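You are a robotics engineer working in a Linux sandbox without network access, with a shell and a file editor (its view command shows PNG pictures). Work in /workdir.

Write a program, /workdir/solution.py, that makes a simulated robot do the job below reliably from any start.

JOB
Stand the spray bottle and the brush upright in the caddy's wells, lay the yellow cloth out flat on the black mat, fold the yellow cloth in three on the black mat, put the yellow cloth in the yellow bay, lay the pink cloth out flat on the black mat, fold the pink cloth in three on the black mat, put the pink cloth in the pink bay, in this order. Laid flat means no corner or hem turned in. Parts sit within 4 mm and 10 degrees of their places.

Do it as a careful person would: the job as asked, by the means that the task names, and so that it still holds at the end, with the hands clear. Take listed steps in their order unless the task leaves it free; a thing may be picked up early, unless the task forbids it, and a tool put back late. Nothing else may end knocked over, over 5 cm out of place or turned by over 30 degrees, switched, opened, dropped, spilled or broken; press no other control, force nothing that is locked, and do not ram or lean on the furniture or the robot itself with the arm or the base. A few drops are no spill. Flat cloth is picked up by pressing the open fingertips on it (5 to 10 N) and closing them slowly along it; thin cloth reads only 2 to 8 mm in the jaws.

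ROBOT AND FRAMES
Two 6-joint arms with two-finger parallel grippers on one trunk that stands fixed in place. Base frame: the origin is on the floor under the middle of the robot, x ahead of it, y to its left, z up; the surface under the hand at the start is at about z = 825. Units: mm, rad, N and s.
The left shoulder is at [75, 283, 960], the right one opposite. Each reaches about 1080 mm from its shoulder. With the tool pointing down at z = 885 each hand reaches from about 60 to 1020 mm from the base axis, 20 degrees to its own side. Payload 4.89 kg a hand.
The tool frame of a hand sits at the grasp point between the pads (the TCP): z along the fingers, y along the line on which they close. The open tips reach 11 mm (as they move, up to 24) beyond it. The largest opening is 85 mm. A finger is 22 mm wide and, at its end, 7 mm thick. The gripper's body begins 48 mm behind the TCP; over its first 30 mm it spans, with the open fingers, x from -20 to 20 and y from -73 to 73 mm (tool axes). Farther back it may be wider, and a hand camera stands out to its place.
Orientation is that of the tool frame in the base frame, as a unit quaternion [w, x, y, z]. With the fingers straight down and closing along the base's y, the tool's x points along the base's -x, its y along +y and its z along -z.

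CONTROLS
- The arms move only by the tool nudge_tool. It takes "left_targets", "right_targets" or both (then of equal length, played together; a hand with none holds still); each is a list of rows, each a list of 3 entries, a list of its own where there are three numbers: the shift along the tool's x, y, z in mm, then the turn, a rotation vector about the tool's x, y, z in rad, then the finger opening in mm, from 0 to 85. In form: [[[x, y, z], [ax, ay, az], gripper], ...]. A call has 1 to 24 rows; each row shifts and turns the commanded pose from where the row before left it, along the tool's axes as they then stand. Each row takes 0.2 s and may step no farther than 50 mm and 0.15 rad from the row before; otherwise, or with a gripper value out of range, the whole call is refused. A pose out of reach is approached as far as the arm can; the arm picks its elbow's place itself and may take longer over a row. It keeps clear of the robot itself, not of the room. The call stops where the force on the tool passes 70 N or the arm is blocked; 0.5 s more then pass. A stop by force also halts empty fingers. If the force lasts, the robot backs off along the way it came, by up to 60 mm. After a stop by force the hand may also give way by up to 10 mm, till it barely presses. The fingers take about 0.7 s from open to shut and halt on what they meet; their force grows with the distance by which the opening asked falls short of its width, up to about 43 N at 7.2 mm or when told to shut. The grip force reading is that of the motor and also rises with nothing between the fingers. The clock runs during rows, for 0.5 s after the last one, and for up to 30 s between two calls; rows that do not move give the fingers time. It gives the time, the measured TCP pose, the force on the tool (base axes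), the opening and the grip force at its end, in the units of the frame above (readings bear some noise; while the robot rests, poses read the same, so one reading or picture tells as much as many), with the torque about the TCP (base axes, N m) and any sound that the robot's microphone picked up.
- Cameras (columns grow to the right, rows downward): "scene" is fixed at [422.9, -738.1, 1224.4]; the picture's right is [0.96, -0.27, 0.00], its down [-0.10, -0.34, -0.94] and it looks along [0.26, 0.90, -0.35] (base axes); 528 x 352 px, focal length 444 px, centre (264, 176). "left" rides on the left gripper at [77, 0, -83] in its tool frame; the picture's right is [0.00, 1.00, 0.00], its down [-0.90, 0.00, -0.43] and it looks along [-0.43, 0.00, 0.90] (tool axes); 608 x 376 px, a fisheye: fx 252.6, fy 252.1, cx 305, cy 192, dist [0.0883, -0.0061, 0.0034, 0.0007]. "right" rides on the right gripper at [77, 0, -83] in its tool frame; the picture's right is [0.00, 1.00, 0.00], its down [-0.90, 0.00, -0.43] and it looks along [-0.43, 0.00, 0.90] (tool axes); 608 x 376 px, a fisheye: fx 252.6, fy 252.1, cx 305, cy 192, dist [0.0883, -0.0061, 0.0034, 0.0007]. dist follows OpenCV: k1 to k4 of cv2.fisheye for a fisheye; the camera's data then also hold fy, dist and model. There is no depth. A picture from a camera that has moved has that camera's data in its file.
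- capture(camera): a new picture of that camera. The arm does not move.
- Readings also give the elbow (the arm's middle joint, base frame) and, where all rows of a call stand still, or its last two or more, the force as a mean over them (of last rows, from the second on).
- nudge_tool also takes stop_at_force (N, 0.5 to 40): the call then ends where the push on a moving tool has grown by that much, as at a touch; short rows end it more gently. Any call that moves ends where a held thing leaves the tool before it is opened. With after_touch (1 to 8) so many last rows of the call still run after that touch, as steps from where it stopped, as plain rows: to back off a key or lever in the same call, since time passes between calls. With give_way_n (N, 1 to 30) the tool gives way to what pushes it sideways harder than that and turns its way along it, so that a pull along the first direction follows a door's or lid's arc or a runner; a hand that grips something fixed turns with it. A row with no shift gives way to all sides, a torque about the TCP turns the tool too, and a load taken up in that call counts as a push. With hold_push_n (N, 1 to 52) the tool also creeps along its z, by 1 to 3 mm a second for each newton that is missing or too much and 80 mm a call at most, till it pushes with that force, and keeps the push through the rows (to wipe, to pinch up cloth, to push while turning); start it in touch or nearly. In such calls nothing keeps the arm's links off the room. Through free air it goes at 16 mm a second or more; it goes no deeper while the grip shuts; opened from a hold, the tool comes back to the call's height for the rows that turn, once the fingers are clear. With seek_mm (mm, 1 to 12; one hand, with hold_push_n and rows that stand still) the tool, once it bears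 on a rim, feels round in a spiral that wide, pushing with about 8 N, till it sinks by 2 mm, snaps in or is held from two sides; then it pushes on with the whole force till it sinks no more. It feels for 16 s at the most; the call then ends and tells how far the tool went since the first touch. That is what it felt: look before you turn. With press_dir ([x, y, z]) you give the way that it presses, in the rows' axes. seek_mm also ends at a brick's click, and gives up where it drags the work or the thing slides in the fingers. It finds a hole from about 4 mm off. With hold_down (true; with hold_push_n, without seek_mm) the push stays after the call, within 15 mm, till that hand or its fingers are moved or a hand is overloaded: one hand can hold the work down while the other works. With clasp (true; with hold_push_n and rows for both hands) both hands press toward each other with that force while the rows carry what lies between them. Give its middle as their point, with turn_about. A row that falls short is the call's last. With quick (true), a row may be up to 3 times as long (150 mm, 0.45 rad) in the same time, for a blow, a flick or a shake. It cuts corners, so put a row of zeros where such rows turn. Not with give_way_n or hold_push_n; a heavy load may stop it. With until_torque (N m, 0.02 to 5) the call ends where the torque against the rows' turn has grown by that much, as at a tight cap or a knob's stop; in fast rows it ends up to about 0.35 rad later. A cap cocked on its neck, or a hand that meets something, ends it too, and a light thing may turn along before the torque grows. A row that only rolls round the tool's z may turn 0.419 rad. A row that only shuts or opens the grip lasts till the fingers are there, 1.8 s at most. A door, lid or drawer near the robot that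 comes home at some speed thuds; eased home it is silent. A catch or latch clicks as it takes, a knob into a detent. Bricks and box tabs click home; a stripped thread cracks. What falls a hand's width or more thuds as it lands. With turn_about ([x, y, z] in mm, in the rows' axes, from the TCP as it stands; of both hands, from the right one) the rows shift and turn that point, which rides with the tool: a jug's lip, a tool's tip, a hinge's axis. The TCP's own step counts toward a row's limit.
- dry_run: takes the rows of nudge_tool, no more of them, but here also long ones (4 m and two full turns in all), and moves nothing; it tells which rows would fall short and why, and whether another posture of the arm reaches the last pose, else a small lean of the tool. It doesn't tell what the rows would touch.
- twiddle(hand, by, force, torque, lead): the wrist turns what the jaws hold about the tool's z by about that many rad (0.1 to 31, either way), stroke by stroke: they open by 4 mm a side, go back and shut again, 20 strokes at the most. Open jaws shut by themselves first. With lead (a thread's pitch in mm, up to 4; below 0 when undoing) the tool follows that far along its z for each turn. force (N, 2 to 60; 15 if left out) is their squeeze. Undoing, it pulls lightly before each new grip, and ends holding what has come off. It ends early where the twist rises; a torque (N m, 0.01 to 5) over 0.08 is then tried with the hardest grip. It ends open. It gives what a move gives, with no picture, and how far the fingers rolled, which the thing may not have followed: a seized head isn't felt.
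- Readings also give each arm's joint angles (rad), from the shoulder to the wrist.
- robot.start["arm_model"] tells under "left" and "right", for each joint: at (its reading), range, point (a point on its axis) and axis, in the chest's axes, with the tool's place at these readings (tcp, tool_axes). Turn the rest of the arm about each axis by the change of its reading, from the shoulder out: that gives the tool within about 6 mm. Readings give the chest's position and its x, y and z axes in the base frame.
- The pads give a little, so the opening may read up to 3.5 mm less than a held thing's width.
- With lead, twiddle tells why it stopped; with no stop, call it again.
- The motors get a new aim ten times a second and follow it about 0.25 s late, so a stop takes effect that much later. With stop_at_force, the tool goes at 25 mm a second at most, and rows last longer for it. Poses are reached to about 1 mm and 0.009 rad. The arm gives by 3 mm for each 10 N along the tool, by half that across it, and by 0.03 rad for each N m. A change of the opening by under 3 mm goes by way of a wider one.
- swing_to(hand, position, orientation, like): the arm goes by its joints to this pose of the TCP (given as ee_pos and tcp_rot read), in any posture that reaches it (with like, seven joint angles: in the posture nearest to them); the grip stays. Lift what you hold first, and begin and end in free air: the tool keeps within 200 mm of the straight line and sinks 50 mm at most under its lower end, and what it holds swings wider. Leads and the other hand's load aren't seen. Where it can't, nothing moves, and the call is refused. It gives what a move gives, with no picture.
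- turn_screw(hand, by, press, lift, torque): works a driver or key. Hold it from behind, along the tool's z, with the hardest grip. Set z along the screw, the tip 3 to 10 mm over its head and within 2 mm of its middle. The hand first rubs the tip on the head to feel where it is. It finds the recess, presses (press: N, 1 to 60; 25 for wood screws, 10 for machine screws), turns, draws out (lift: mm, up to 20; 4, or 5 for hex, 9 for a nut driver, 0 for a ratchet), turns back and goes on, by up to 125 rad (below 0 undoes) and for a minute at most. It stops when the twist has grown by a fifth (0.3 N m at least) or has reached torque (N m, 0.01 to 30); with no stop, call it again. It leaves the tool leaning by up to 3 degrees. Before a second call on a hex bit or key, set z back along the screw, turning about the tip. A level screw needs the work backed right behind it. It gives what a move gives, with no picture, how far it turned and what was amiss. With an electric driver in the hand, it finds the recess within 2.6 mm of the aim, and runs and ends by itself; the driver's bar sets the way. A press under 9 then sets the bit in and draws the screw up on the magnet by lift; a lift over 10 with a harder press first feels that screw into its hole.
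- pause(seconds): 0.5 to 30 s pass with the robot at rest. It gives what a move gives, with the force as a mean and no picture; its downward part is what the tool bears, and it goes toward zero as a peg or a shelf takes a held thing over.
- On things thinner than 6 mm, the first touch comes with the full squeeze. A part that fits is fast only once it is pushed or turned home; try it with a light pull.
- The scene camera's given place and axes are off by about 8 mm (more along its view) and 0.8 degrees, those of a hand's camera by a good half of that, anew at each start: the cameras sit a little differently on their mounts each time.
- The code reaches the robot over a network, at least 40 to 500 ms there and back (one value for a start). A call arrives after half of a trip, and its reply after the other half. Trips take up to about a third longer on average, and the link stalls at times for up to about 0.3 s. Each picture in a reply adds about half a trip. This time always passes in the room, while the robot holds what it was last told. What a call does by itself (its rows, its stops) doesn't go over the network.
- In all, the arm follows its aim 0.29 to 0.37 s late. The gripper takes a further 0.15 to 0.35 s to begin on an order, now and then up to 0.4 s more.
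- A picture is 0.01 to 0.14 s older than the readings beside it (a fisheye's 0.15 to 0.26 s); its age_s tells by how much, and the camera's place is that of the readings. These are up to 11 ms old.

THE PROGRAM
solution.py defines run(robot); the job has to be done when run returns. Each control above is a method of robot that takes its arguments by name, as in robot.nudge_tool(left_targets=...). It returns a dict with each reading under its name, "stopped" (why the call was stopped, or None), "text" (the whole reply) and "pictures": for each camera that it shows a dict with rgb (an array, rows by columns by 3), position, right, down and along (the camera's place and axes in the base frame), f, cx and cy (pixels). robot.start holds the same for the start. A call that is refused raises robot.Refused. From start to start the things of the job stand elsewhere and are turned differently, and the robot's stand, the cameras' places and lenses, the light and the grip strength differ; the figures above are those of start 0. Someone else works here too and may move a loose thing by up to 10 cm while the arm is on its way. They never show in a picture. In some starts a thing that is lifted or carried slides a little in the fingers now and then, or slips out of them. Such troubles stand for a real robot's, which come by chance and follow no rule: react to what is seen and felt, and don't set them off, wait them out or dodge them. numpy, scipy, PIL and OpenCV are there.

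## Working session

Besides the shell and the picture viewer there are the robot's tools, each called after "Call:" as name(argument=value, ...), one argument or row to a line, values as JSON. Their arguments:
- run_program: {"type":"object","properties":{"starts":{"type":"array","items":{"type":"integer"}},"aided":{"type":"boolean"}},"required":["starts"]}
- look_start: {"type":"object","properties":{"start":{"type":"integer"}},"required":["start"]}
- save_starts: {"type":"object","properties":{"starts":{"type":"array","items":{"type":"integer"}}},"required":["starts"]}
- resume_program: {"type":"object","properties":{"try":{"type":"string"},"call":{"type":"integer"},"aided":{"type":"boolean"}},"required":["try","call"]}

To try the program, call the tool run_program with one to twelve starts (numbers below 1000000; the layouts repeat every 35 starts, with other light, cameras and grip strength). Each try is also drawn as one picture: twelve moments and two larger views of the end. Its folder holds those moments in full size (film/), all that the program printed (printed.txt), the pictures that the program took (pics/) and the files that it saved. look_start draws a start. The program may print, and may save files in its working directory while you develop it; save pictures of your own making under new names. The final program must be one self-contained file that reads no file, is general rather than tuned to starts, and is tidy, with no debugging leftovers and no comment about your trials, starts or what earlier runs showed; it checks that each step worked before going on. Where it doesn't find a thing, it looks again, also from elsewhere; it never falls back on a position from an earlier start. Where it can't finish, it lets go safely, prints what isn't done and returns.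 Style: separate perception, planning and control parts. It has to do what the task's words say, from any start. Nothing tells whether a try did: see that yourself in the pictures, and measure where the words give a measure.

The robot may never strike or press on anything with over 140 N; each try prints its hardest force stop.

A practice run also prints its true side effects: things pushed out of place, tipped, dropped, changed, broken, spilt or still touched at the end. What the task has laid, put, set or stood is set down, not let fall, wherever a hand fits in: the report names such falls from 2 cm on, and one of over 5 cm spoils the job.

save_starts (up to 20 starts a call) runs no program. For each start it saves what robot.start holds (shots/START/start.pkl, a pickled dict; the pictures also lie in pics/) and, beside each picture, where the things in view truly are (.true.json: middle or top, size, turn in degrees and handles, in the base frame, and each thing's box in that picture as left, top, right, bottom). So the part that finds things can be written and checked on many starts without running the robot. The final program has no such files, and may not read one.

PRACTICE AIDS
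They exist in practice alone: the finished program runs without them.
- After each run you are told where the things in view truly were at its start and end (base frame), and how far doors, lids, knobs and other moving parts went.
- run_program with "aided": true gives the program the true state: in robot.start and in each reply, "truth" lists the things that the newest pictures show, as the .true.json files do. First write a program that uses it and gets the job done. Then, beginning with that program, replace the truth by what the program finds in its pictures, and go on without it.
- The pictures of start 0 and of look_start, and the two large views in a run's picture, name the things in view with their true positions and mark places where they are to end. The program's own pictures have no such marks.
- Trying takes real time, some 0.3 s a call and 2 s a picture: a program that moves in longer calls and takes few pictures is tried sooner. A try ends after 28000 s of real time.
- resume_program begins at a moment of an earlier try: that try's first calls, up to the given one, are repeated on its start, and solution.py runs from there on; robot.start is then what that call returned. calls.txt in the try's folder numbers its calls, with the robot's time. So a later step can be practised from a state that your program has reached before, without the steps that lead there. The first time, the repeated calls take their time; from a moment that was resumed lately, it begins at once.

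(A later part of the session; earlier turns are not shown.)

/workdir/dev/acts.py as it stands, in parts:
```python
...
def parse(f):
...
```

```bash
cd /workdir && cat src/40_control.py src/41_bench.py src/42_thing_hand.py src/51_things_job.py
```

```text
# ----------------------------------------------------------------------------
# Control: the two hands
# ----------------------------------------------------------------------------

MAX_ROWS, ROW_TURN = 24, 0.145
GIVE = 0.3                      # mm that the arm yields along the tool for each newton


class Hands:
    """Moves the hands to poses in the base frame and keeps the latest readings."""

    def __init__(self, robot):
        self.robot, self.reading = robot, robot.start
        self.aim = {h: self._measured(h, min(self.width(h), OPEN)) for h in HANDS}
        self.mount_error = {h: np.zeros(6) for h in HANDS}

    def pos(self, hand):
        return np.array(self.reading[hand + "_ee_pos"], float) + TIP * self.axes(hand)[:, 2]

    def axes(self, hand):
        w, x, y, z = self.reading[hand + "_tcp_rot"]
        return Rotation.from_quat([x, y, z, w]).as_matrix()

    def width(self, hand):
        return float(self.reading[hand + "_gripper_width"])

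    def force(self, hand):
        return np.array(self.reading[hand + "_ft_force"], float)

    def look(self, hand):
        picture = self.robot.capture(camera=hand)["pictures"][hand]
        return View(picture, hand, self.width(hand), self.mount_error[hand])

    def move(self, goals, step=45.0, rest=0, **options):
        """Takes each hand through its poses, both in step. False if the move ended early."""
        return self.play(self.paths(goals, step, rest), **options)

    def paths(self, goals, step=45.0, rest=0):
        goals = {h: [g] if isinstance(g, Pose) else list(g) for h, g in goals.items()}
        at = {h: self.aim[h] for h in goals}
        paths = {h: [] for h in goals}
        for leg in range(max(len(g) for g in goals.values())):
            to = {h: Pose(*(old if new is None else new for old, new in zip(at[h], g[min(leg, len(g) - 1)])))
                  for h, g in goals.items()}
            rows = int(np.ceil(max(self._rows_needed(at[h], to[h], step) for h in goals)))
            for h in goals:
                paths[h] += [blend(at[h], to[h], k / rows)._replace(grip=to[h].grip) for k in range(1, rows + 1)]
            at = to
        return {h: path + path[-1:] * rest for h, path in paths.items()}

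    def least_gap(self, paths):
        """How near the hands come to each other on these paths."""
        rows = len(next(iter(paths.values())))
        return min(gap_between(*(paths[h][k] if h in paths else self.aim[h] for h in HANDS)) for k in range(rows))

    @staticmethod
    def _rows_needed(a, b, step):
        return max(norm(b.p - a.p) / step, np.hypot(b.yaw - a.yaw, norm(b.lean - a.lean)) / ROW_TURN, 1)

    def play(self, paths, **options):
        DEBUG_gap(self, paths)
        if self.least_gap(paths) < min(gap_between(*self.aim.values()), 0.0) - 7:
            raise Failed("the hands are in each other's way")
        for first in range(0, len(next(iter(paths.values()))), MAX_ROWS):
            part = {h: path[first:first + MAX_ROWS] for h, path in paths.items()}
            rows = {h + "_targets": self._rows(h, path) for h, path in part.items()}
            self.reading = self.robot.nudge_tool(**rows, **options)
            arrived = [self._follow(h, path, options) for h, path in part.items()]
            if self.reading["stopped"] or not all(arrived):
                DEBUG_stop(self, part, arrived)
                return False
        return True

    def press(self, paths, push, **options):
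        """Plays paths while the hands keep pushing straight down."""
        options["hold_push_n"] = push
        if len(paths) == 1:
            (hand,) = paths
            options["press_dir"] = (-UP @ tool_axes(self.aim[hand])).tolist()
        return self.play(paths, **options)

    def _rows(self, hand, path):
        rows, last = [], self.aim[hand]
        for pose in path:
            back = tool_axes(last).T
            turn = Rotation.from_matrix(back @ tool_axes(pose)).as_rotvec()
            rows.append([(back @ (tcp(pose) - tcp(last))).tolist(), turn.tolist(), float(np.clip(pose.grip, 0, OPEN))])
            last = pose
        return rows

    def _measured(self, hand, grip):
        yaw, lean = yaw_and_lean(self.axes(hand))
        return Pose(self.pos(hand), wrap(yaw, arm_heading(hand, self.pos(hand))), grip, lean)

    def _follow(self, hand, path, options):
        """Keeps the aim in step with the robot's commanded pose. False if the hand fell short."""
        end = path[-1]
        here = self._measured(hand, end.grip)
        askew = Rotation.from_matrix(tool_axes(end).T @ self.axes(hand)).magnitude()
        pressed = "hold_push_n" in options
        arrived = (norm(end.p - here.p) < 15.0 or pressed) and askew < 0.06
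        DEBUG_follow(self, hand, path, here, askew, options)
        if self.reading["stopped"] or not arrived:
            self.aim[hand] = end._replace(p=here.p) if askew < 0.02 else here
        elif pressed:
            self.aim[hand] = end._replace(p=here.p - GIVE * self.force(hand)[2] * UP)
        elif norm(self.force(hand)) < 4.0 and norm(end.p - here.p) > 1.5:
            self.aim[hand] = end._replace(p=here.p)
        else:
            self.aim[hand] = end
        return arrived


# ----------------------------------------------------------------------------
# Control: getting about over the table
# ----------------------------------------------------------------------------

PARKED = {LEFT: (-150.0, 330.0), RIGHT: (60.0, -310.0)}
STROKE_PUSH = 3.0


class Bench:
    """The hands at work over the mat."""

    def __init__(self, hands, mat):
        self.hands, self.mat = hands, mat

    def where(self, hand):
        return self.mat.local(self.hands.aim[hand].p)

    def parked(self, hand):
        p = self.mat.world(PARKED[hand], 200.0)
        middle = arm_heading(hand, p)
        return Pose(p, np.clip(self.hands.aim[hand].yaw, middle - 2.2, middle + 2.2), OPEN, UPRIGHT)

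    def alone(self, hand, goal):
        """Takes one hand to a pose and the other out of its way."""
        self.travel({hand: goal, OTHER[hand]: self.parked(OTHER[hand])})

    def stroke(self, shifts):
        """Slides fingertips that nearly touch along the surface while they press on it."""
        goals = {h: Pose(self.hands.aim[h].p + self.mat.along(shift)) for h, shift in shifts.items()}
        paths = self.hands.paths(goals, step=6.0)
        self.hands.press({h: [self.hands.aim[h]] * 4 + path for h, path in paths.items()}, STROKE_PUSH)

    def clear(self):
        """Lowers whatever the hands still hold till it bears, lets it go and parks both hands."""
        hands = self.hands
        for hand in HANDS:
            if hands.aim[hand].grip == 0 and hands.width(hand) > LEAST_CLOTH:
                hands.move({hand: Pose(self.mat.world(self.where(hand), 12.0))}, step=4.0, stop_at_force=3.0)
                hands.move({hand: Pose(grip=min(hands.width(hand) + 25, OPEN))})
                hands.move({hand: raised(hands.aim[hand], 60.0)})
        self.travel({h: self.parked(h) for h in HANDS})

    def _route(self, hand, goal, detour=0.0):
        """Up, across and down to a pose; a detour leads round by a place farther from the other hand."""
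        aim, here, there = self.hands.aim[hand], self.where(hand), self.mat.local(goal.p)
        if norm((there - here)[:2]) < 45 and abs(goal.yaw - aim.yaw) < 0.5 and not detour:
            return [goal]
        other = self.where(OTHER[hand])[:2]
        start, end = (self.mat.world(p[:2] + detour * unit(p[:2] - other), max(p[2], CLEAR)) for p in (here, there))
        return [within_reach(hand, aim._replace(p=start)), within_reach(hand, goal._replace(p=end)), goal]

    def travel(self, goals):
        """Takes hands to their poses: together, or one by one where they would meet."""
        orders = ([list(goals)], [[h] for h in goals], [[h] for h in reversed(goals)])
        ways = [(order, detour) for detour in (0.0, 40.0, 90.0) for order in orders]
        least = min(LEAST_GAP, gap_between(*(self.hands.aim[h] for h in HANDS))) - 2
        way = next((way for way in ways if self._gap_on(goals, *way) >= least), None)
        if way is None and len(goals) == 2:
            self.hands.move({h: self._route(h, self.parked(h), 40.0) for h in HANDS})
            way = max(ways, key=lambda way: self._gap_on(goals, *way))
        if way is None:
            way = max(ways, key=lambda way: self._gap_on(goals, *way))
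        for group in way[0]:
            self.hands.move({h: self._route(h, goals[h], way[1]) for h in group})

    def _gap_on(self, goals, order, detour):
        hands, start, gaps = self.hands, dict(self.hands.aim), []
        for group in order:
            paths = hands.paths({h: self._route(h, goals[h], detour) for h in group})
            gaps.append(hands.least_gap(paths))
            hands.aim.update({h: path[-1] for h, path in paths.items()})
        hands.aim = start
        return min(gaps)


# ----------------------------------------------------------------------------
# Control: handling the bottle and the brush
# ----------------------------------------------------------------------------

class ThingHand(Bench):
    """One hand as it takes a thing, carries it and sets it down."""

    def __init__(self, hands, mat, hand, thing):
        super().__init__(hands, mat)
        self.hand, self.thing = hand, thing

    def _move(self, poses, **options):
        return self.hands.move({self.hand: poses}, **options)

    def _aim(self):
        return self.hands.aim[self.hand]

    def _height(self, pose):
        return (self.hands.pos(self.hand) - pose.p)[2]

    def has_it(self):
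        """Whether the fingers are on the part of the thing that they took."""
        return abs(self.hands.width(self.hand) - self.thing.width) < 4.5

    def holds_any(self):
        return self.hands.width(self.hand) > 8.0

    def over(self, pose):
        """Goes to where the hand looks down on a pose from above everything."""
        above = np.r_[pose.p[:2] - 35 * direction(pose.yaw), self.mat.origin[2] + CLEAR]
        self.travel({self.hand: within_reach(self.hand, Pose(above, pose.yaw, OPEN, UPRIGHT))})

    def reach_down(self, pose):
        """Lowers the open hand to a pose. False if it met something on the way."""
        self._move(pose._replace(p=np.r_[pose.p[:2], self._aim().p[2]]))
        return self._move(pose, step=6.0, stop_at_force=6.0)

    def shut(self):
        openings = np.r_[np.linspace(self._aim().grip, self.thing.width - 8, 6), 0.0]
        self._move([Pose(grip=opening) for opening in openings], rest=2)
        say(self.hands, ' shut', self.hand)
        return self.has_it()

    def carry(self, poses):
        """Goes through poses. False if the thing has slid out of its hold."""
        self._move(poses, step=30.0)
        say(self.hands, ' carried', self.hand)
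        return self.has_it()

    def _lower(self, goal, step):
        """Lowers the load toward a pose, and a little past it. True if it came to bear on something."""
        self._move([raised(self._aim(), -2.0), raised(goal, -5.0)], step=step, stop_at_force=3.0)
        log('   lowered', (self.hands.pos(self.hand) - goal.p).round(1), self.hands.force(self.hand), bool(self.hands.reading['stopped']))
        return bool(self.hands.reading["stopped"])

    def insert(self, seated):
        """Stands the load in a well: from the rim, by a light push and then by feeling round. True if it is in."""
        hands, hand = self.hands, self.hand
        self._move(raised(seated, WELL_DEPTH + 15.0), step=15.0, rest=2)
        hands.aim[hand] = self._aim()._replace(p=hands.pos(hand))
        if not self._lower(seated, 2.2) and self._height(seated) < -3.5:
            return False
        in_bore = max(WELL_DEPTH - 5, self._height(seated) - 10)
        for rows, options in ((14, {}), (4, {"seek_mm": 4.0})):
            if self._height(seated) > in_bore and self.has_it():
                hands.press({hand: [self._aim()] * rows}, 5.0, **options)
                log('   pushed', options, (hands.pos(hand) - seated.p).round(1), hands.force(hand))
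        if self._height(seated) > in_bore:
            return False
        if self._height(seated) > 2.0:
            self._move(raised(self._aim(), -self._height(seated) - 3), step=2.2, stop_at_force=6.0)
            log('   sunk', (hands.pos(hand) - seated.p).round(1), hands.force(hand))
        return True

    def set_aside(self, goal):
        """Lifts the load straight up, however it hangs, takes it over a pose on the mat and lowers it to a touch."""
        aim = self._aim()
        high = aim._replace(p=np.r_[aim.p[:2], self.mat.origin[2] + CLEAR])
        self._move([within_reach(self.hand, high), raised(goal, CLEAR)], step=20.0)
        say(self.hands, ' aside', self.hand)
        if self.holds_any():
            self._lower(goal, 4.0)

    def roll(self, top, yaw, way):
        """Rolls a lying thing off a wall, by short strokes of the shut fingertips on its top."""
        for rolled in (2.0, 5.0, 9.0):
            start = Pose(top + rolled * way, yaw, 0.0, UPRIGHT)
            self.travel({self.hand: raised(start, 25.0)})
            self._move(raised(start, 3.0), step=6.0, stop_at_force=4.0)
            self.stroke({self.hand: 11.0 * (way @ self.mat.axes)[:2]})
            self._move(raised(self._aim(), 25.0))
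        self._rise()

    def let_go(self, opening):
        """Eases off the push, opens the fingers and rises clear."""
        openings = np.linspace(min(self.hands.width(self.hand), opening) - 2, opening, 6)
        self._move([Pose(self.hands.pos(self.hand) + 0.3 * UP)] + [Pose(grip=w) for w in openings], rest=2)
        self._rise()

    def _rise(self):
        self._move(within_reach(self.hand, raised(self._aim(), max(CLEAR - self.where(self.hand)[2], 0.0))), step=20.0)


# ----------------------------------------------------------------------------
# The job: the bottle and the brush into their wells
# ----------------------------------------------------------------------------

SAME_MATCH, WEAK_MATCH, GOOD_MATCH, CLOSE_MATCH, MOST_TRIES = 0.25, 0.3, 0.42, 0.5, 10
# Where a hand stands on the mat to look for them.
LOOKOUTS = ((LEFT, (-90, 270)), (LEFT, (-90, 360)), (LEFT, (-70, 20)), (RIGHT, (110, 0)), (LEFT, (100, 260)), (RIGHT, (400, 120)))
FAR_ASIDE = (240.0, -420.0)


class ThingsJob:
    def __init__(self, scene):
        self.scene, self.hands, self.mat, self.obstacles = scene, scene.hands, scene.mat, scene.obstacles
        self.bench, self.planner = scene.bench, HoldPlanner(scene.mat, scene.obstacles)
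        self.sightings, self.stood = {}, set()

    # Looking

    def _note(self, thing, sighting):
        self.sightings[thing.name] = sighting
        self.obstacles.note(thing, sighting)

    def _with_second(self, view, shift):
        """The shades of a view and of another one from so far along the mat."""
        aim = self.hands.aim[view.hand]
        self.hands.move({view.hand: within_reach(view.hand, aim._replace(p=aim.p + self.mat.along(shift)))})
        return [Shades(view), Shades(self.hands.look(view.hand))]

    def _spot(self, shades):
        """Notes the things that two views show outside the wells, the clearest first; gives their sightings by name."""
        seen, known = {}, [thing for thing in THINGS if thing.name in self.stood]
        while len(known) < len(THINGS):
            for one, thing in product(shades, known):
                one.strike_off(thing, self.sightings[thing.name])
            found = [(thing, find_thing(shades, thing, self.scene.floor_at)) for thing in THINGS if thing not in known]
            for thing, sighting in found: log('   spot', thing.name, sighting and (sighting.foot.round(1), sighting.axis.round(2), round(float(sighting.match), 2)), DEBUG_thing(thing))
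            found = [(thing, s) for thing, s in found if s and s.match > (WEAK_MATCH if rests(s) else GOOD_MATCH)]
            if not found:
                break
            thing, sighting = max(found, key=lambda pair: pair[1].match)
            seen[thing.name] = sighting
            known.append(thing)
            self._note(thing, sighting)
        return seen

    def check_wells(self):
        """Looks at the caddy and notes which things stand in their wells; gives the two views."""
        shades = self._with_second(self.scene.measure_caddy(), -90 * V)
        caddy = self.obstacles.caddy
        self.stood = {thing.name for thing in THINGS if in_well(shades, thing, caddy, self.scene.floor_at)}
        for thing in THINGS:
            if thing.name in self.stood:
                self._note(thing, Sighting(caddy.world(thing.well), UP))
        return shades

    def _note_heaps(self, view):
        outlines = [find_cloth(view, self.mat, colour, lambda u, v: v > MAT_SIDE / 2 + 50 * (u > 150), (60, 300), h=12.0)
                    for colour in DYES]
        rims = [self.mat.world(outline.points[::12])[:, :2] for outline in outlines if outline]
        if rims:
            self.planner.heaps = np.array([(x, y, TABLE_Z + 45, 2.0) for x, y in np.concatenate(rims)])

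    def _search(self, thing, attempt):
        """Looks for a thing from one place after another, till it and what may stand beside it are found."""
        found, lookouts = None, list(product((U, V), LOOKOUTS))
        first = max(attempt - 3, 0)
        for k, (look, (hand, place)) in enumerate(lookouts[first:] + lookouts[:first]):
            pose = Pose(self.mat.world(place + 50 * perp(look), 240.0), self.mat.yaw + heading(look), OPEN, UPRIGHT)
            self.bench.alone(hand, within_reach(hand, pose))
            view = self.hands.look(hand)
            if k == first == 0:
                self._note_heaps(view)
            seen = self._spot(self._with_second(view, -100 * perp(look))).get(thing.name)
            found = max(filter(None, (found, seen)), key=lambda sighting: sighting.match, default=None)
            if found and (len(self.sightings) == len(THINGS) or k >= 2):
                return found
        raise Failed(f"the {thing.name} was not found")

    def _examine(self, thing, sighting):
        """The shades of two close views of a place where a thing seems to be."""
        middle = self.mat.local(sighting.foot + sighting.axis * thing.length / 2)[:2]
        hand = RIGHT if middle[1] < 150 else LEFT
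        self.bench.alone(hand, within_reach(hand, Pose(self.mat.world(middle + (-30, 60), CLEAR), self.mat.yaw, OPEN, UPRIGHT)))
        return self._with_second(self.hands.look(hand), -120 * V)

    def _look_closer(self, work, sighting, shades):
        """The sighting made exact with one more picture; None if that doesn't show the thing there."""
        latest = Shades(self.hands.look(work.hand))
        near = refine([latest] + shades * (not stands(sighting)), work.thing, sighting, 2.0, 0.5)
        log('   near', near.foot.round(1), near.axis.round(2), round(float(latest.match(work.thing, near)), 2), DEBUG_thing(work.thing))
        as_before = stands(sighting) and stands(near) and norm(near.foot - sighting.foot) < 5
        if latest.match(work.thing, near) < (SAME_MATCH if as_before else CLOSE_MATCH):
            return None
        shades.append(latest)
        return refine(shades, work.thing, near, 1.0, 0.125) if norm(near.foot - sighting.foot) < 4 else near

    # Doing

    def stand_in_well(self, thing):
        """Takes the thing from wherever it is seen to be, till it is seen to stand in its well."""
        for attempt in range(MOST_TRIES):
            shades = self.check_wells()
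            if thing.name in self.stood:
                return
            self.scene.mind_time()
            caddy = self.obstacles.caddy
            well = find_well(shades[0].view, caddy, thing)
            well = caddy.world(thing.well) if well is None else well
            sighting, close = self._spot(shades).get(thing.name) or self._search(thing, attempt), []
            if attempt or not stands(sighting) or sighting.match < GOOD_MATCH:
                close = self._examine(thing, sighting)
                sighting = self._spot(close).get(thing.name)
            plan = sighting and stands(sighting) and self.planner.to_well(thing, sighting.foot, well)
            if plan:
                self._move_to_well(thing, sighting, well, *plan)
            elif sighting:
                self._move_to_mat(thing, sighting, close)
        raise Failed(f"the {thing.name} could not be stood in its well")

    def _take(self, work, sighting, shades, pose_for):
        """Grips a thing, looking again over it and beside it. Gives its last sighting; None if it has none."""
        work.over(pose_for(sighting))
        sighting = self._look_closer(work, sighting, shades)
        if sighting is None:
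            return None
        self._note(work.thing, sighting)
        pose = pose_for(sighting)
        arrived = work.reach_down(pose)
        sighting = self._look_closer(work, sighting, shades) or sighting
        log('   arrived', arrived, (self.hands.pos(work.hand) - pose.p).round(1), (pose_for(sighting).p - pose.p).round(1))
        if norm(pose_for(sighting).p - self.hands.pos(work.hand)) < (7.0 if arrived else 4.0) and work.shut():
            return sighting
        work.let_go(pose.grip)
        return None

    def _move_to_well(self, thing, sighting, well, hold, yaw, end_yaw):
        work, planner = ThingHand(self.hands, self.mat, LEFT, thing), self.planner
        log('PICK', thing.name, sighting.foot.round(1), np.degrees([hold.tilt, yaw, end_yaw]).round())
        self.bench.travel({RIGHT: self.bench.parked(RIGHT)})
        sighting = self._take(work, sighting, [], lambda seen: holding_pose(hold, seen.foot, yaw))
        if sighting is None:
            return
        ahead = (holding_pose(hold, sighting.foot, yaw).p - self.hands.pos(LEFT))[:2] @ direction(yaw)
        well = well - np.r_[ahead * direction(end_yaw), 0.0]
        carried = work.carry(DEBUG_drop(self, thing, planner.carrying(thing, hold, (sighting.foot, yaw), (well, end_yaw))))
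        if not (carried and work.insert(holding_pose(hold, well, end_yaw)._replace(grip=0.0))) and work.holds_any():
            work.set_aside(planner.setting_aside(LEFT, thing, self.hands.aim[LEFT], UP, True))
        work.let_go(thing.width + 22)

    def _move_to_mat(self, thing, sighting, shades):
        """Takes a thing that lies, leans or stands awkwardly to the mat, and stands it there if the grasp allows."""
        righting = self.planner.righting(thing, sighting)
        grasp, room = (righting, np.inf) if righting else self.planner.fetching(thing, sighting)
        log('RIGHTING' if righting else 'FETCH', thing.name, grasp, round(room, 1))
        work, other = ThingHand(self.hands, self.mat, grasp.hand, thing), OTHER[grasp.hand]
        parked = self.bench.parked(other)
        self.bench.travel({other: parked._replace(p=self.mat.world(FAR_ASIDE, 200.0)) if other == RIGHT else parked})
        if room < 0 and abs(sighting.axis[2]) < 0.15:
            top = sighting.foot + 0.35 * thing.length * sighting.axis + thing.width / 2 * UP
            log('ROLL')
            work.roll(top, grasp.yaw, self.planner.rolling(thing, sighting, grasp))
            return
        sighting = self._take(work, sighting, shades, lambda seen: grasping_pose(grasp, seen))
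        if sighting:
            upright = bool(righting) or sighting.axis[2] > 0.7
            work.set_aside(self.planner.setting_aside(grasp.hand, thing, self.hands.aim[grasp.hand], sighting.axis, upright))
            work.let_go(thing.width + 26)
```

```bash
cd /workdir && python3 - <<'E'
import ast,re,builtins,collections
s=open('solution.py').read(); t=ast.parse(s)
words=collections.Counter(re.findall(r'[A-Za-z_]\w*',s))
defs=set()
for n in ast.walk(t):
    if isinstance(n,(ast.FunctionDef,ast.ClassDef)): defs.add(n.name)
    if isinstance(n,ast.Name) and isinstance(n.ctx,ast.Store): defs.add(n.id)
    if isinstance(n,ast.arg): defs.add(n.arg)
    if isinstance(n,ast.alias): defs.add(n.asname or n.name)
    if isinstance(n,ast.ExceptHandler) and n.name: defs.add(n.name)
print('once',[d for d in defs if words[d]==1])
print('undefined',{n.id for n in ast.walk(t) if isinstance(n,ast.Name) and isinstance(n.ctx,ast.Load)}-defs-set(dir(builtins)))
for f in ast.walk(t):
    if isinstance(f,ast.FunctionDef):
        st={n.id for n in ast.walk(f) if isinstance(n,ast.Name) and isinstance(n.ctx,ast.Store)}|{a.arg for a in f.args.args}
        ld={n.id for n in ast.walk(f) if isinstance(n,ast.Name) and isinstance(n.ctx,ast.Load)}
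        if st-ld-{'_','self'}: print('unused',f.name,st-ld-{'_','self'})
top=[n.id for b in t.body if isinstance(b,ast.Assign) for x in b.targets for n in ast.walk(x) if isinstance(n,ast.Name)]+[b.name for b in t.body if isinstance(b,(ast.FunctionDef,ast.ClassDef))]
print('twice',[k for k,v in collections.Counter(top).items() if v>1])
print('long',max(map(len,s.splitlines())), re.findall(r'.*(?:open\(|print\(|trial|earlier run|start \d).*',s))
E
(timeout 200 python3 dev/fake.py 3 0 | tail -3) & (timeout 200 python3 dev/fake.py 7 0 | tail -3); wait; tail -n 3 /tmp/f3/log.txt /tmp/f7/log.txt
```

```text
once ['run']
undefined set()
twice []
long 131 ['        print(f"The job is not done: {trouble}.")', '    print("\\n".join(undone) or "Both things stand in their wells and both cloths lie folded in their bays.")']
Not done: lay out, fold and put away the yellow cloth; it has taken too long.
Not done: lay out, fold and put away the pink cloth; an earlier step failed.
['3', '0'] calls 711 t 1814 [array([ -59.3, -143.9,    0. ]), array([  59.9, -143.7,    0. ])] []
Not done: lay out, fold and put away the yellow cloth; it has taken too long.
Not done: lay out, fold and put away the pink cloth; an earlier step failed.
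['7', '0'] calls 711 t 1815 [array([ -60., -144.,    0.]), array([  59.7, -144.1,    0. ])] []
==> /tmp/f3/log.txt <==

==> /tmp/f7/log.txt <==
```

```bash
cd /workdir && cp solution.py old/tidy27.py && md5sum solution.py
```

```text
9f956dadacbc2735b663baa080175f9b  solution.py
```

Call:
run_program(
  starts=[1239,1240,1241,1242,1243,1244,1245,1246,1247,1248,1249,1250],
)

```text
start 1239: the program ran to its end; ended at 917 s after 374 calls; force stops 0; side effects: none; picture: runs/027_start1239/film.png
truly, at the start (base frame, mm): screen spray bottle middle [629.0, 199.0, 882.0], turned -87.0 degrees; dusting brush middle [668.0, 356.0, 867.0], turned -47.0 degrees; yellow cloth middle [748.0, 250.0, 841.0]; black mat top [541.0, 42.0, 827.0], turned -135.0 degrees; yellow bay top [749.0, -92.0, 829.0], turned -45.0 degrees; pink cloth middle [941.0, 124.0, 845.0]; pink bay top [834.0, -177.0, 829.0], turned -45.0 degrees; folded blue t-shirt middle [572.0, 528.0, 771.0], turned -44.0 degrees; cleaning caddy middle [774.0, -152.0, 841.0], turned -45.0 degrees; folded blue t-shirt middle [567.0, 528.0, 750.0], turned -46.0 degrees
truly, at the end (base frame, mm): screen spray bottle middle [631.0, -213.0, 886.0], turned -91.0 degrees; dusting brush middle [715.0, -298.0, 871.0], turned -120.0 degrees; yellow cloth middle [750.0, -93.0, 837.0]; black mat top [541.0, 42.0, 827.0], turned -135.0 degrees; yellow bay top [749.0, -93.0, 829.0], turned -45.0 degrees; pink cloth middle [835.0, -175.0, 838.0]; pink bay top [834.0, -177.0, 829.0], turned -45.0 degrees; folded blue t-shirt middle [572.0, 528.0, 771.0], turned -44.0 degrees; folded blue t-shirt middle [567.0, 528.0, 750.0], turned -46.0 degrees
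truly, parts that move: screw box lid turns from 0 (shut) to 185 (open) degrees: 125.6 at the start, 125.6 to 125.6 on the way, 125.6 at the end
Both things stand in their wells and both cloths lie folded in their bays.

start 1240: the program ran to its end; ended at 666 s after 277 calls; force stops 0; side effects: none; picture: runs/027_start1240/film.png
truly, at the start (base frame, mm): screen spray bottle middle [796.0, 316.0, 882.0], turned -25.0 degrees; dusting brush middle [745.0, 348.0, 867.0], turned -30.0 degrees; yellow cloth middle [748.0, 250.0, 841.0]; black mat top [541.0, 42.0, 827.0], turned -135.0 degrees; yellow bay top [749.0, -93.0, 829.0], turned -45.0 degrees; pink cloth middle [963.0, 140.0, 839.0]; pink bay top [834.0, -177.0, 829.0], turned -45.0 degrees; cleaning caddy middle [774.0, -152.0, 841.0], turned -45.0 degrees; folded blue t-shirt middle [572.0, 528.0, 771.0], turned -44.0 degrees; orange t-shirt middle [342.0, 894.0, 742.0]; folded blue t-shirt middle [567.0, 528.0, 750.0], turned -46.0 degrees
truly, at the end (base frame, mm): screen spray bottle middle [630.0, -213.0, 886.0], turned -24.0 degrees; dusting brush middle [714.0, -297.0, 871.0], turned -30.0 degrees; yellow cloth middle [750.0, -91.0, 835.0]; black mat top [541.0, 42.0, 827.0], turned -135.0 degrees; yellow bay top [749.0, -93.0, 829.0], turned -45.0 degrees; pink cloth middle [834.0, -180.0, 839.0]; pink bay top [834.0, -177.0, 829.0], turned -45.0 degrees; folded blue t-shirt middle [572.0, 528.0, 771.0], turned -44.0 degrees; folded blue t-shirt middle [567.0, 528.0, 750.0], turned -46.0 degrees
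truly, parts that move: screw box lid turns from 0 (shut) to 185 (open) degrees: 125.6 at the start, 125.6 to 125.6 on the way, 125.6 at the end
Both things stand in their wells and both cloths lie folded in their bays.

start 1241: the program ran to its end; ended at 912 s after 389 calls; force stops 0; side effects: none; picture: runs/027_start1241/film.png
truly, at the start (base frame, mm): screen spray bottle middle [658.0, 270.0, 882.0], turned -89.0 degrees; dusting brush middle [683.0, 371.0, 867.0], turned -68.0 degrees; yellow cloth middle [784.0, 286.0, 841.0]; black mat top [576.0, 77.0, 827.0], turned -135.0 degrees; yellow bay top [784.0, -57.0, 829.0], turned -45.0 degrees; pink cloth middle [975.0, 185.0, 844.0]; pink bay top [869.0, -142.0, 829.0], turned -45.0 degrees; cleaning caddy middle [810.0, -117.0, 841.0], turned -45.0 degrees; folded blue t-shirt middle [607.0, 563.0, 771.0], turned -44.0 degrees
truly, at the end (base frame, mm): screen spray bottle middle [667.0, -178.0, 886.0], turned -92.0 degrees; dusting brush middle [751.0, -264.0, 871.0], turned -64.0 degrees; yellow cloth middle [787.0, -59.0, 837.0]; black mat top [576.0, 77.0, 827.0], turned -135.0 degrees; yellow bay top [785.0, -59.0, 829.0], turned -45.0 degrees; pink cloth middle [871.0, -140.0, 836.0]; pink bay top [870.0, -143.0, 829.0], turned -45.0 degrees; folded blue t-shirt middle [607.0, 563.0, 771.0], turned -44.0 degrees; folded blue t-shirt middle [602.0, 564.0, 750.0], turned -46.0 degrees
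truly, parts that move: screw box lid turns from 0 (shut) to 185 (open) degrees: 125.6 at the start, 125.6 to 125.6 on the way, 125.6 at the end
Both things stand in their wells and both cloths lie folded in their bays.

start 1242: the program ran to its end; ended at 630 s after 267 calls; force stops 0; side effects: none; picture: runs/027_start1242/film.png
truly, at the start (base frame, mm): screen spray bottle middle [599.0, 263.0, 882.0], turned -172.0 degrees; dusting brush middle [717.0, 351.0, 867.0], turned -45.0 degrees; yellow cloth middle [748.0, 250.0, 841.0]; black mat top [541.0, 42.0, 827.0], turned -135.0 degrees; yellow bay top [749.0, -93.0, 829.0], turned -45.0 degrees; pink cloth middle [961.0, 128.0, 842.0]; pink bay top [834.0, -177.0, 829.0], turned -45.0 degrees; cleaning caddy middle [774.0, -152.0, 841.0], turned -45.0 degrees
truly, at the end (base frame, mm): screen spray bottle middle [630.0, -213.0, 886.0], turned -172.0 degrees; dusting brush middle [715.0, -297.0, 871.0], turned -45.0 degrees; yellow cloth middle [751.0, -96.0, 837.0]; black mat top [541.0, 42.0, 827.0], turned -135.0 degrees; yellow bay top [749.0, -93.0, 829.0], turned -45.0 degrees; pink cloth middle [835.0, -176.0, 835.0]; pink bay top [834.0, -177.0, 829.0], turned -45.0 degrees; folded blue t-shirt middle [572.0, 528.0, 771.0], turned -44.0 degrees; folded blue t-shirt middle [567.0, 528.0, 750.0], turned -46.0 degrees
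truly, parts that move: screw box lid turns from 0 (shut) to 185 (open) degrees: 125.6 at the start, 125.6 to 125.6 on the way, 125.6 at the end
Both things stand in their wells and both cloths lie folded in their bays.

start 1243: the program ran to its end; ended at 1366 s after 599 calls; force stops 0; side effects: none; picture: runs/027_start1243/film.png
truly, at the start (base frame, mm): screen spray bottle middle [659.0, 217.0, 882.0], turned -166.0 degrees; dusting brush middle [690.0, 163.0, 867.0], turned -33.0 degrees; yellow cloth middle [748.0, 250.0, 841.0]; black mat top [541.0, 42.0, 827.0], turned -135.0 degrees; yellow bay top [749.0, -93.0, 829.0], turned -45.0 degrees; pink cloth middle [951.0, 135.0, 842.0]; pink bay top [834.0, -177.0, 829.0], turned -45.0 degrees; cleaning caddy middle [774.0, -152.0, 841.0], turned -45.0 degrees; folded blue t-shirt middle [572.0, 528.0, 771.0], turned -44.0 degrees
truly, at the end (base frame, mm): screen spray bottle middle [629.0, -212.0, 886.0], turned -176.0 degrees; dusting brush middle [715.0, -297.0, 871.0], turned -88.0 degrees; yellow cloth middle [748.0, -90.0, 836.0]; black mat top [541.0, 42.0, 827.0], turned -135.0 degrees; yellow bay top [749.0, -93.0, 829.0], turned -45.0 degrees; pink cloth middle [834.0, -176.0, 836.0]; pink bay top [834.0, -177.0, 829.0], turned -45.0 degrees; folded blue t-shirt middle [572.0, 528.0, 771.0], turned -44.0 degrees; folded blue t-shirt middle [567.0, 528.0, 750.0], turned -46.0 degrees
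truly, parts that move: screw box lid turns from 0 (shut) to 185 (open) degrees: 125.6 at the start, 125.6 to 125.6 on the way, 125.6 at the end
Both things stand in their wells and both cloths lie folded in their bays.

start 1244: the program ran to its end; ended at 851 s after 380 calls; force stops 0; side effects: none; picture: runs/027_start1244/film.png
truly, at the start (base frame, mm): screen spray bottle middle [595.0, 283.0, 882.0], turned -142.0 degrees; dusting brush middle [649.0, 344.0, 867.0], turned -38.0 degrees; yellow cloth middle [748.0, 250.0, 841.0]; black mat top [541.0, 42.0, 827.0], turned -135.0 degrees; yellow bay top [749.0, -92.0, 829.0], turned -45.0 degrees; pink cloth middle [948.0, 134.0, 842.0]; pink bay top [834.0, -177.0, 829.0], turned -45.0 degrees; cleaning caddy middle [774.0, -152.0, 841.0], turned -45.0 degrees; folded blue t-shirt middle [572.0, 528.0, 771.0], turned -44.0 degrees; folded blue t-shirt middle [567.0, 528.0, 750.0], turned -46.0 degrees
truly, at the end (base frame, mm): screen spray bottle middle [629.0, -211.0, 886.0], turned -161.0 degrees; dusting brush middle [714.0, -297.0, 871.0], turned -38.0 degrees; yellow cloth middle [749.0, -95.0, 834.0]; black mat top [541.0, 42.0, 827.0], turned -135.0 degrees; yellow bay top [749.0, -92.0, 829.0], turned -45.0 degrees; pink cloth middle [836.0, -177.0, 838.0]; pink bay top [834.0, -177.0, 829.0], turned -45.0 degrees; folded blue t-shirt middle [572.0, 528.0, 771.0], turned -44.0 degrees; folded blue t-shirt middle [567.0, 528.0, 750.0], turned -46.0 degrees
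truly, parts that move: screw box lid turns from 0 (shut) to 185 (open) degrees: 125.6 at the start, 125.6 to 125.6 on the way, 125.6 at the end
Both things stand in their wells and both cloths lie folded in their bays.

start 1245: the program ran to its end; ended at 795 s after 360 calls; force stops 0; side effects: none; picture: runs/027_start1245/film.png
truly, at the start (base frame, mm): screen spray bottle middle [643.0, 214.0, 882.0], turned 96.0 degrees; dusting brush middle [715.0, 350.0, 867.0], turned -59.0 degrees; yellow cloth middle [748.0, 250.0, 841.0]; black mat top [541.0, 42.0, 827.0], turned -135.0 degrees; yellow bay top [749.0, -93.0, 829.0], turned -45.0 degrees; pink cloth middle [902.0, 100.0, 843.0]; pink bay top [834.0, -177.0, 829.0], turned -45.0 degrees; cleaning caddy middle [774.0, -152.0, 841.0], turned -45.0 degrees; folded blue t-shirt middle [572.0, 528.0, 771.0], turned -44.0 degrees; folded blue t-shirt middle [567.0, 528.0, 750.0], turned -46.0 degrees
truly, at the end (base frame, mm): screen spray bottle middle [629.0, -211.0, 886.0], turned 96.0 degrees; dusting brush middle [713.0, -296.0, 871.0], turned -96.0 degrees; yellow cloth middle [750.0, -89.0, 836.0]; black mat top [541.0, 42.0, 827.0], turned -135.0 degrees; yellow bay top [749.0, -92.0, 829.0], turned -45.0 degrees; pink cloth middle [832.0, -175.0, 835.0]; pink bay top [833.0, -177.0, 829.0], turned -45.0 degrees; folded blue t-shirt middle [572.0, 528.0, 771.0], turned -44.0 degrees; folded blue t-shirt middle [567.0, 528.0, 750.0], turned -46.0 degrees
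truly, parts that move: screw box lid turns from 0 (shut) to 185 (open) degrees: 125.6 at the start, 125.6 to 125.6 on the way, 125.6 at the end
Both things stand in their wells and both cloths lie folded in their bays.

start 1246: the program ran to its end; ended at 582 s after 291 calls; force stops 0; side effects: none; picture: runs/027_start1246/film.png
truly, at the start (base frame, mm): screen spray bottle middle [599.0, 268.0, 882.0], turned 152.0 degrees; dusting brush middle [669.0, 326.0, 867.0], turned -26.0 degrees; yellow cloth middle [748.0, 250.0, 841.0]; black mat top [541.0, 42.0, 827.0], turned -135.0 degrees; yellow bay top [749.0, -92.0, 829.0], turned -45.0 degrees; pink cloth middle [930.0, 106.0, 842.0]; pink bay top [834.0, -177.0, 829.0], turned -45.0 degrees; cleaning caddy middle [774.0, -152.0, 841.0], turned -45.0 degrees
truly, at the end (base frame, mm): screen spray bottle middle [631.0, -213.0, 886.0], turned 152.0 degrees; dusting brush middle [715.0, -297.0, 871.0], turned -36.0 degrees; yellow cloth middle [753.0, -91.0, 839.0]; black mat top [541.0, 42.0, 827.0], turned -135.0 degrees; yellow bay top [749.0, -93.0, 829.0], turned -45.0 degrees; pink cloth middle [838.0, -179.0, 835.0]; pink bay top [834.0, -177.0, 829.0], turned -45.0 degrees; folded blue t-shirt middle [572.0, 528.0, 771.0], turned -44.0 degrees; folded blue t-shirt middle [567.0, 528.0, 750.0], turned -46.0 degrees
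truly, parts that move: screw box lid turns from 0 (shut) to 185 (open) degrees: 125.6 at the start, 125.6 to 125.6 on the way, 125.6 at the end
Both things stand in their wells and both cloths lie folded in their bays.

start 1247: the program ran to its end; ended at 647 s after 297 calls; force stops 0; side effects: none; picture: runs/027_start1247/film.png
truly, at the start (base frame, mm): screen spray bottle middle [611.0, 270.0, 882.0], turned -62.0 degrees; dusting brush middle [631.0, 208.0, 867.0], turned -41.0 degrees; yellow cloth middle [748.0, 250.0, 841.0]; black mat top [541.0, 42.0, 827.0], turned -135.0 degrees; yellow bay top [749.0, -92.0, 829.0], turned -45.0 degrees; pink cloth middle [924.0, 105.0, 843.0]; pink bay top [834.0, -177.0, 829.0], turned -45.0 degrees; folded blue t-shirt middle [572.0, 528.0, 771.0], turned -44.0 degrees; folded blue t-shirt middle [567.0, 528.0, 750.0], turned -46.0 degrees; cleaning caddy middle [774.0, -152.0, 841.0], turned -45.0 degrees
truly, at the end (base frame, mm): screen spray bottle middle [630.0, -212.0, 886.0], turned -63.0 degrees; dusting brush middle [714.0, -297.0, 871.0], turned -43.0 degrees; yellow cloth middle [752.0, -91.0, 836.0]; black mat top [541.0, 42.0, 827.0], turned -135.0 degrees; yellow bay top [749.0, -92.0, 829.0], turned -45.0 degrees; pink cloth middle [833.0, -177.0, 835.0]; pink bay top [834.0, -177.0, 829.0], turned -45.0 degrees; folded blue t-shirt middle [572.0, 528.0, 771.0], turned -44.0 degrees; folded blue t-shirt middle [567.0, 528.0, 750.0], turned -46.0 degrees
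truly, parts that move: screw box lid turns from 0 (shut) to 185 (open) degrees: 125.6 at the start, 125.6 to 125.6 on the way, 125.6 at the end
Both things stand in their wells and both cloths lie folded in their bays.

start 1248: the program ran to its end; ended at 679 s after 280 calls; force stops 0; side effects: none; picture: runs/027_start1248/film.png
truly, at the start (base frame, mm): screen spray bottle middle [723.0, 162.0, 882.0], turned -130.0 degrees; dusting brush middle [646.0, 319.0, 867.0], turned -58.0 degrees; yellow cloth middle [748.0, 250.0, 841.0]; black mat top [541.0, 42.0, 827.0], turned -135.0 degrees; yellow bay top [749.0, -92.0, 829.0], turned -45.0 degrees; pink cloth middle [947.0, 137.0, 841.0]; pink bay top [834.0, -177.0, 829.0], turned -45.0 degrees; cleaning caddy middle [774.0, -152.0, 841.0], turned -45.0 degrees
truly, at the end (base frame, mm): screen spray bottle middle [629.0, -212.0, 886.0], turned -62.0 degrees; dusting brush middle [715.0, -297.0, 871.0], turned -97.0 degrees; yellow cloth middle [751.0, -91.0, 835.0]; black mat top [541.0, 42.0, 827.0], turned -135.0 degrees; yellow bay top [749.0, -93.0, 829.0], turned -45.0 degrees; pink cloth middle [832.0, -179.0, 836.0]; pink bay top [834.0, -177.0, 829.0], turned -45.0 degrees; folded blue t-shirt middle [572.0, 528.0, 771.0], turned -44.0 degrees; folded blue t-shirt middle [567.0, 528.0, 750.0], turned -46.0 degrees
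truly, parts that move: screw box lid turns from 0 (shut) to 185 (open) degrees: 125.6 at the start, 125.6 to 125.6 on the way, 125.6 at the end
Both things stand in their wells and both cloths lie folded in their bays.

start 1249: the program ran to its end; ended at 580 s after 260 calls; force stops 0; side effects: none; picture: runs/027_start1249/film.png
truly, at the start (base frame, mm): screen spray bottle middle [868.0, 408.0, 882.0], turned 179.0 degrees; dusting brush middle [669.0, 341.0, 867.0], turned -82.0 degrees; yellow cloth middle [784.0, 285.0, 841.0]; black mat top [576.0, 77.0, 827.0], turned -135.0 degrees; yellow bay top [784.0, -57.0, 829.0], turned -45.0 degrees; pink cloth middle [952.0, 160.0, 844.0]; pink bay top [869.0, -142.0, 829.0], turned -45.0 degrees; folded blue t-shirt middle [607.0, 563.0, 771.0], turned -44.0 degrees
truly, at the end (base frame, mm): screen spray bottle middle [666.0, -178.0, 886.0], turned 179.0 degrees; dusting brush middle [749.0, -262.0, 871.0], turned -121.0 degrees; yellow cloth middle [781.0, -54.0, 835.0]; black mat top [576.0, 77.0, 827.0], turned -135.0 degrees; yellow bay top [784.0, -58.0, 829.0], turned -45.0 degrees; pink cloth middle [869.0, -140.0, 837.0]; pink bay top [869.0, -142.0, 829.0], turned -45.0 degrees; folded blue t-shirt middle [607.0, 563.0, 771.0], turned -44.0 degrees; folded blue t-shirt middle [603.0, 564.0, 750.0], turned -46.0 degrees
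truly, parts that move: screw box lid turns from 0 (shut) to 185 (open) degrees: 125.6 at the start, 125.6 to 125.6 on the way, 125.6 at the end
Both things stand in their wells and both cloths lie folded in their bays.

start 1250: the program ran to its end; ended at 914 s after 447 calls; force stops 0; side effects: none; picture: runs/027_start1250/film.png
truly, at the start (base frame, mm): screen spray bottle middle [623.0, 241.0, 882.0], turned -90.0 degrees; dusting brush middle [682.0, 365.0, 867.0], turned -42.0 degrees; yellow cloth middle [748.0, 250.0, 841.0]; black mat top [541.0, 42.0, 827.0], turned -135.0 degrees; yellow bay top [749.0, -92.0, 829.0], turned -45.0 degrees; pink cloth middle [973.0, 127.0, 844.0]; pink bay top [834.0, -177.0, 829.0], turned -45.0 degrees; folded blue t-shirt middle [572.0, 528.0, 771.0], turned -44.0 degrees; cleaning caddy middle [774.0, -152.0, 841.0], turned -45.0 degrees; folded blue t-shirt middle [567.0, 528.0, 750.0], turned -46.0 degrees
truly, at the end (base frame, mm): screen spray bottle middle [630.0, -212.0, 886.0], turned -91.0 degrees; dusting brush middle [714.0, -297.0, 871.0], turned -42.0 degrees; yellow cloth middle [745.0, -88.0, 834.0]; black mat top [541.0, 42.0, 827.0], turned -135.0 degrees; yellow bay top [749.0, -93.0, 829.0], turned -45.0 degrees; pink cloth middle [829.0, -173.0, 834.0]; pink bay top [834.0, -177.0, 829.0], turned -45.0 degrees; folded blue t-shirt middle [572.0, 528.0, 771.0], turned -44.0 degrees; folded blue t-shirt middle [567.0, 528.0, 750.0], turned -46.0 degrees
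truly, parts that move: screw box lid turns from 0 (shut) to 185 (open) degrees: 125.6 at the start, 125.6 to 125.6 on the way, 125.6 at the end
Both things stand in their wells and both cloths lie folded in their bays.
```

```bash
cd /workdir && ls runs/027_start1250 runs/027_start1250/pics | head -30; grep -n "def load_view" -A14 dev/dbg.py; head -20 runs/027_start1250/calls.txt; cat runs/027_start1250/pics/$(ls runs/027_start1250/pics | grep json | sed -n 6p)
```

```text
runs/027_start1250:
calls.txt
film
film.png
pics
printed.txt
solution.py

runs/027_start1250/pics:
000_left.json
000_left.png
000_right.json
000_right.png
000_scene.json
000_scene.png
002_left.json
002_left.png
005_left.json
005_left.png
007_right.json
007_right.png
010_right.json
010_right.png
013_right.json
013_right.png
015_right.json
015_right.png
017_left.json
017_left.png
020_left.json
12:def load_view(f, hand=None, opening=85, mount=np.zeros(6)):
13-    p = json.load(open(f[:-4] + '.json')); p['rgb'] = cv2.imread(f)[..., ::-1].copy()
14-    return View(p, hand or ('left' if 'left' in f else 'right'), opening, mount)
15-np.set_printoptions(precision=2, suppress=True, linewidth=160)
16-_n = [0]
17-def DEBUG_outline(rgb, grid, o, tag=''):
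18-    img = np.ascontiguousarray(rgb[..., ::-1]); step = grid[0, 1, 0] - grid[0, 0, 0]
19-    px = lambda p: (int((p[0] - grid[0, 0, 0]) / step), int((grid[0, 0, 1] - p[1]) / step))
20-    for p in o.points[::6]: cv2.circle(img, px(p), 1, (255, 255, 0))
21-    for p in o.points[o.hidden]: cv2.circle(img, px(p), 1, (255, 0, 255))
22-    for k in o.corners:
23-        cv2.line(img, px(k.at - 3 * k.inward), px(k.at - 14 * k.inward), (0, 0, 255), 2)
24-        cv2.putText(img, '%d' % (100 * k.trust), px(k.at - 22 * k.inward), 0, 1.1, (0, 200, 0), 3)
25-    cv2.putText(img, 'A=%d' % (o.area / 100), (5, img.shape[0] - 10), 0, 1.2, (0, 0, 255), 2)
26-    _n[0] += 1
1 3.8 s nudge_tool
2 3.9 s capture
3 9.1 s nudge_tool
4 9.1 s capture
5 12.3 s nudge_tool
6 12.4 s capture
7 17.4 s nudge_tool
8 17.4 s capture
9 23.2 s nudge_tool
10 23.3 s capture
11 24.7 s nudge_tool
12 24.8 s capture
13 27.9 s nudge_tool
14 27.9 s capture
15 30.0 s nudge_tool
16 30.1 s capture
17 39.3 s nudge_tool
18 40.8 s nudge_tool
19 40.8 s capture
20 42.5 s nudge_tool
{"position": [508.1, 39.0, 1138.5], "right": [0.4949, 0.8689, 0.0011], "down": [0.7832, -0.4467, 0.4325], "along": [0.3764, -0.2131, -0.9016], "f": 252.6, "cx": 305.0, "cy": 192.0, "fy": 252.1, "dist": [0.0883, -0.0061, 0.0034, 0.0007], "model": "fisheye", "age_s": 0.197}
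```

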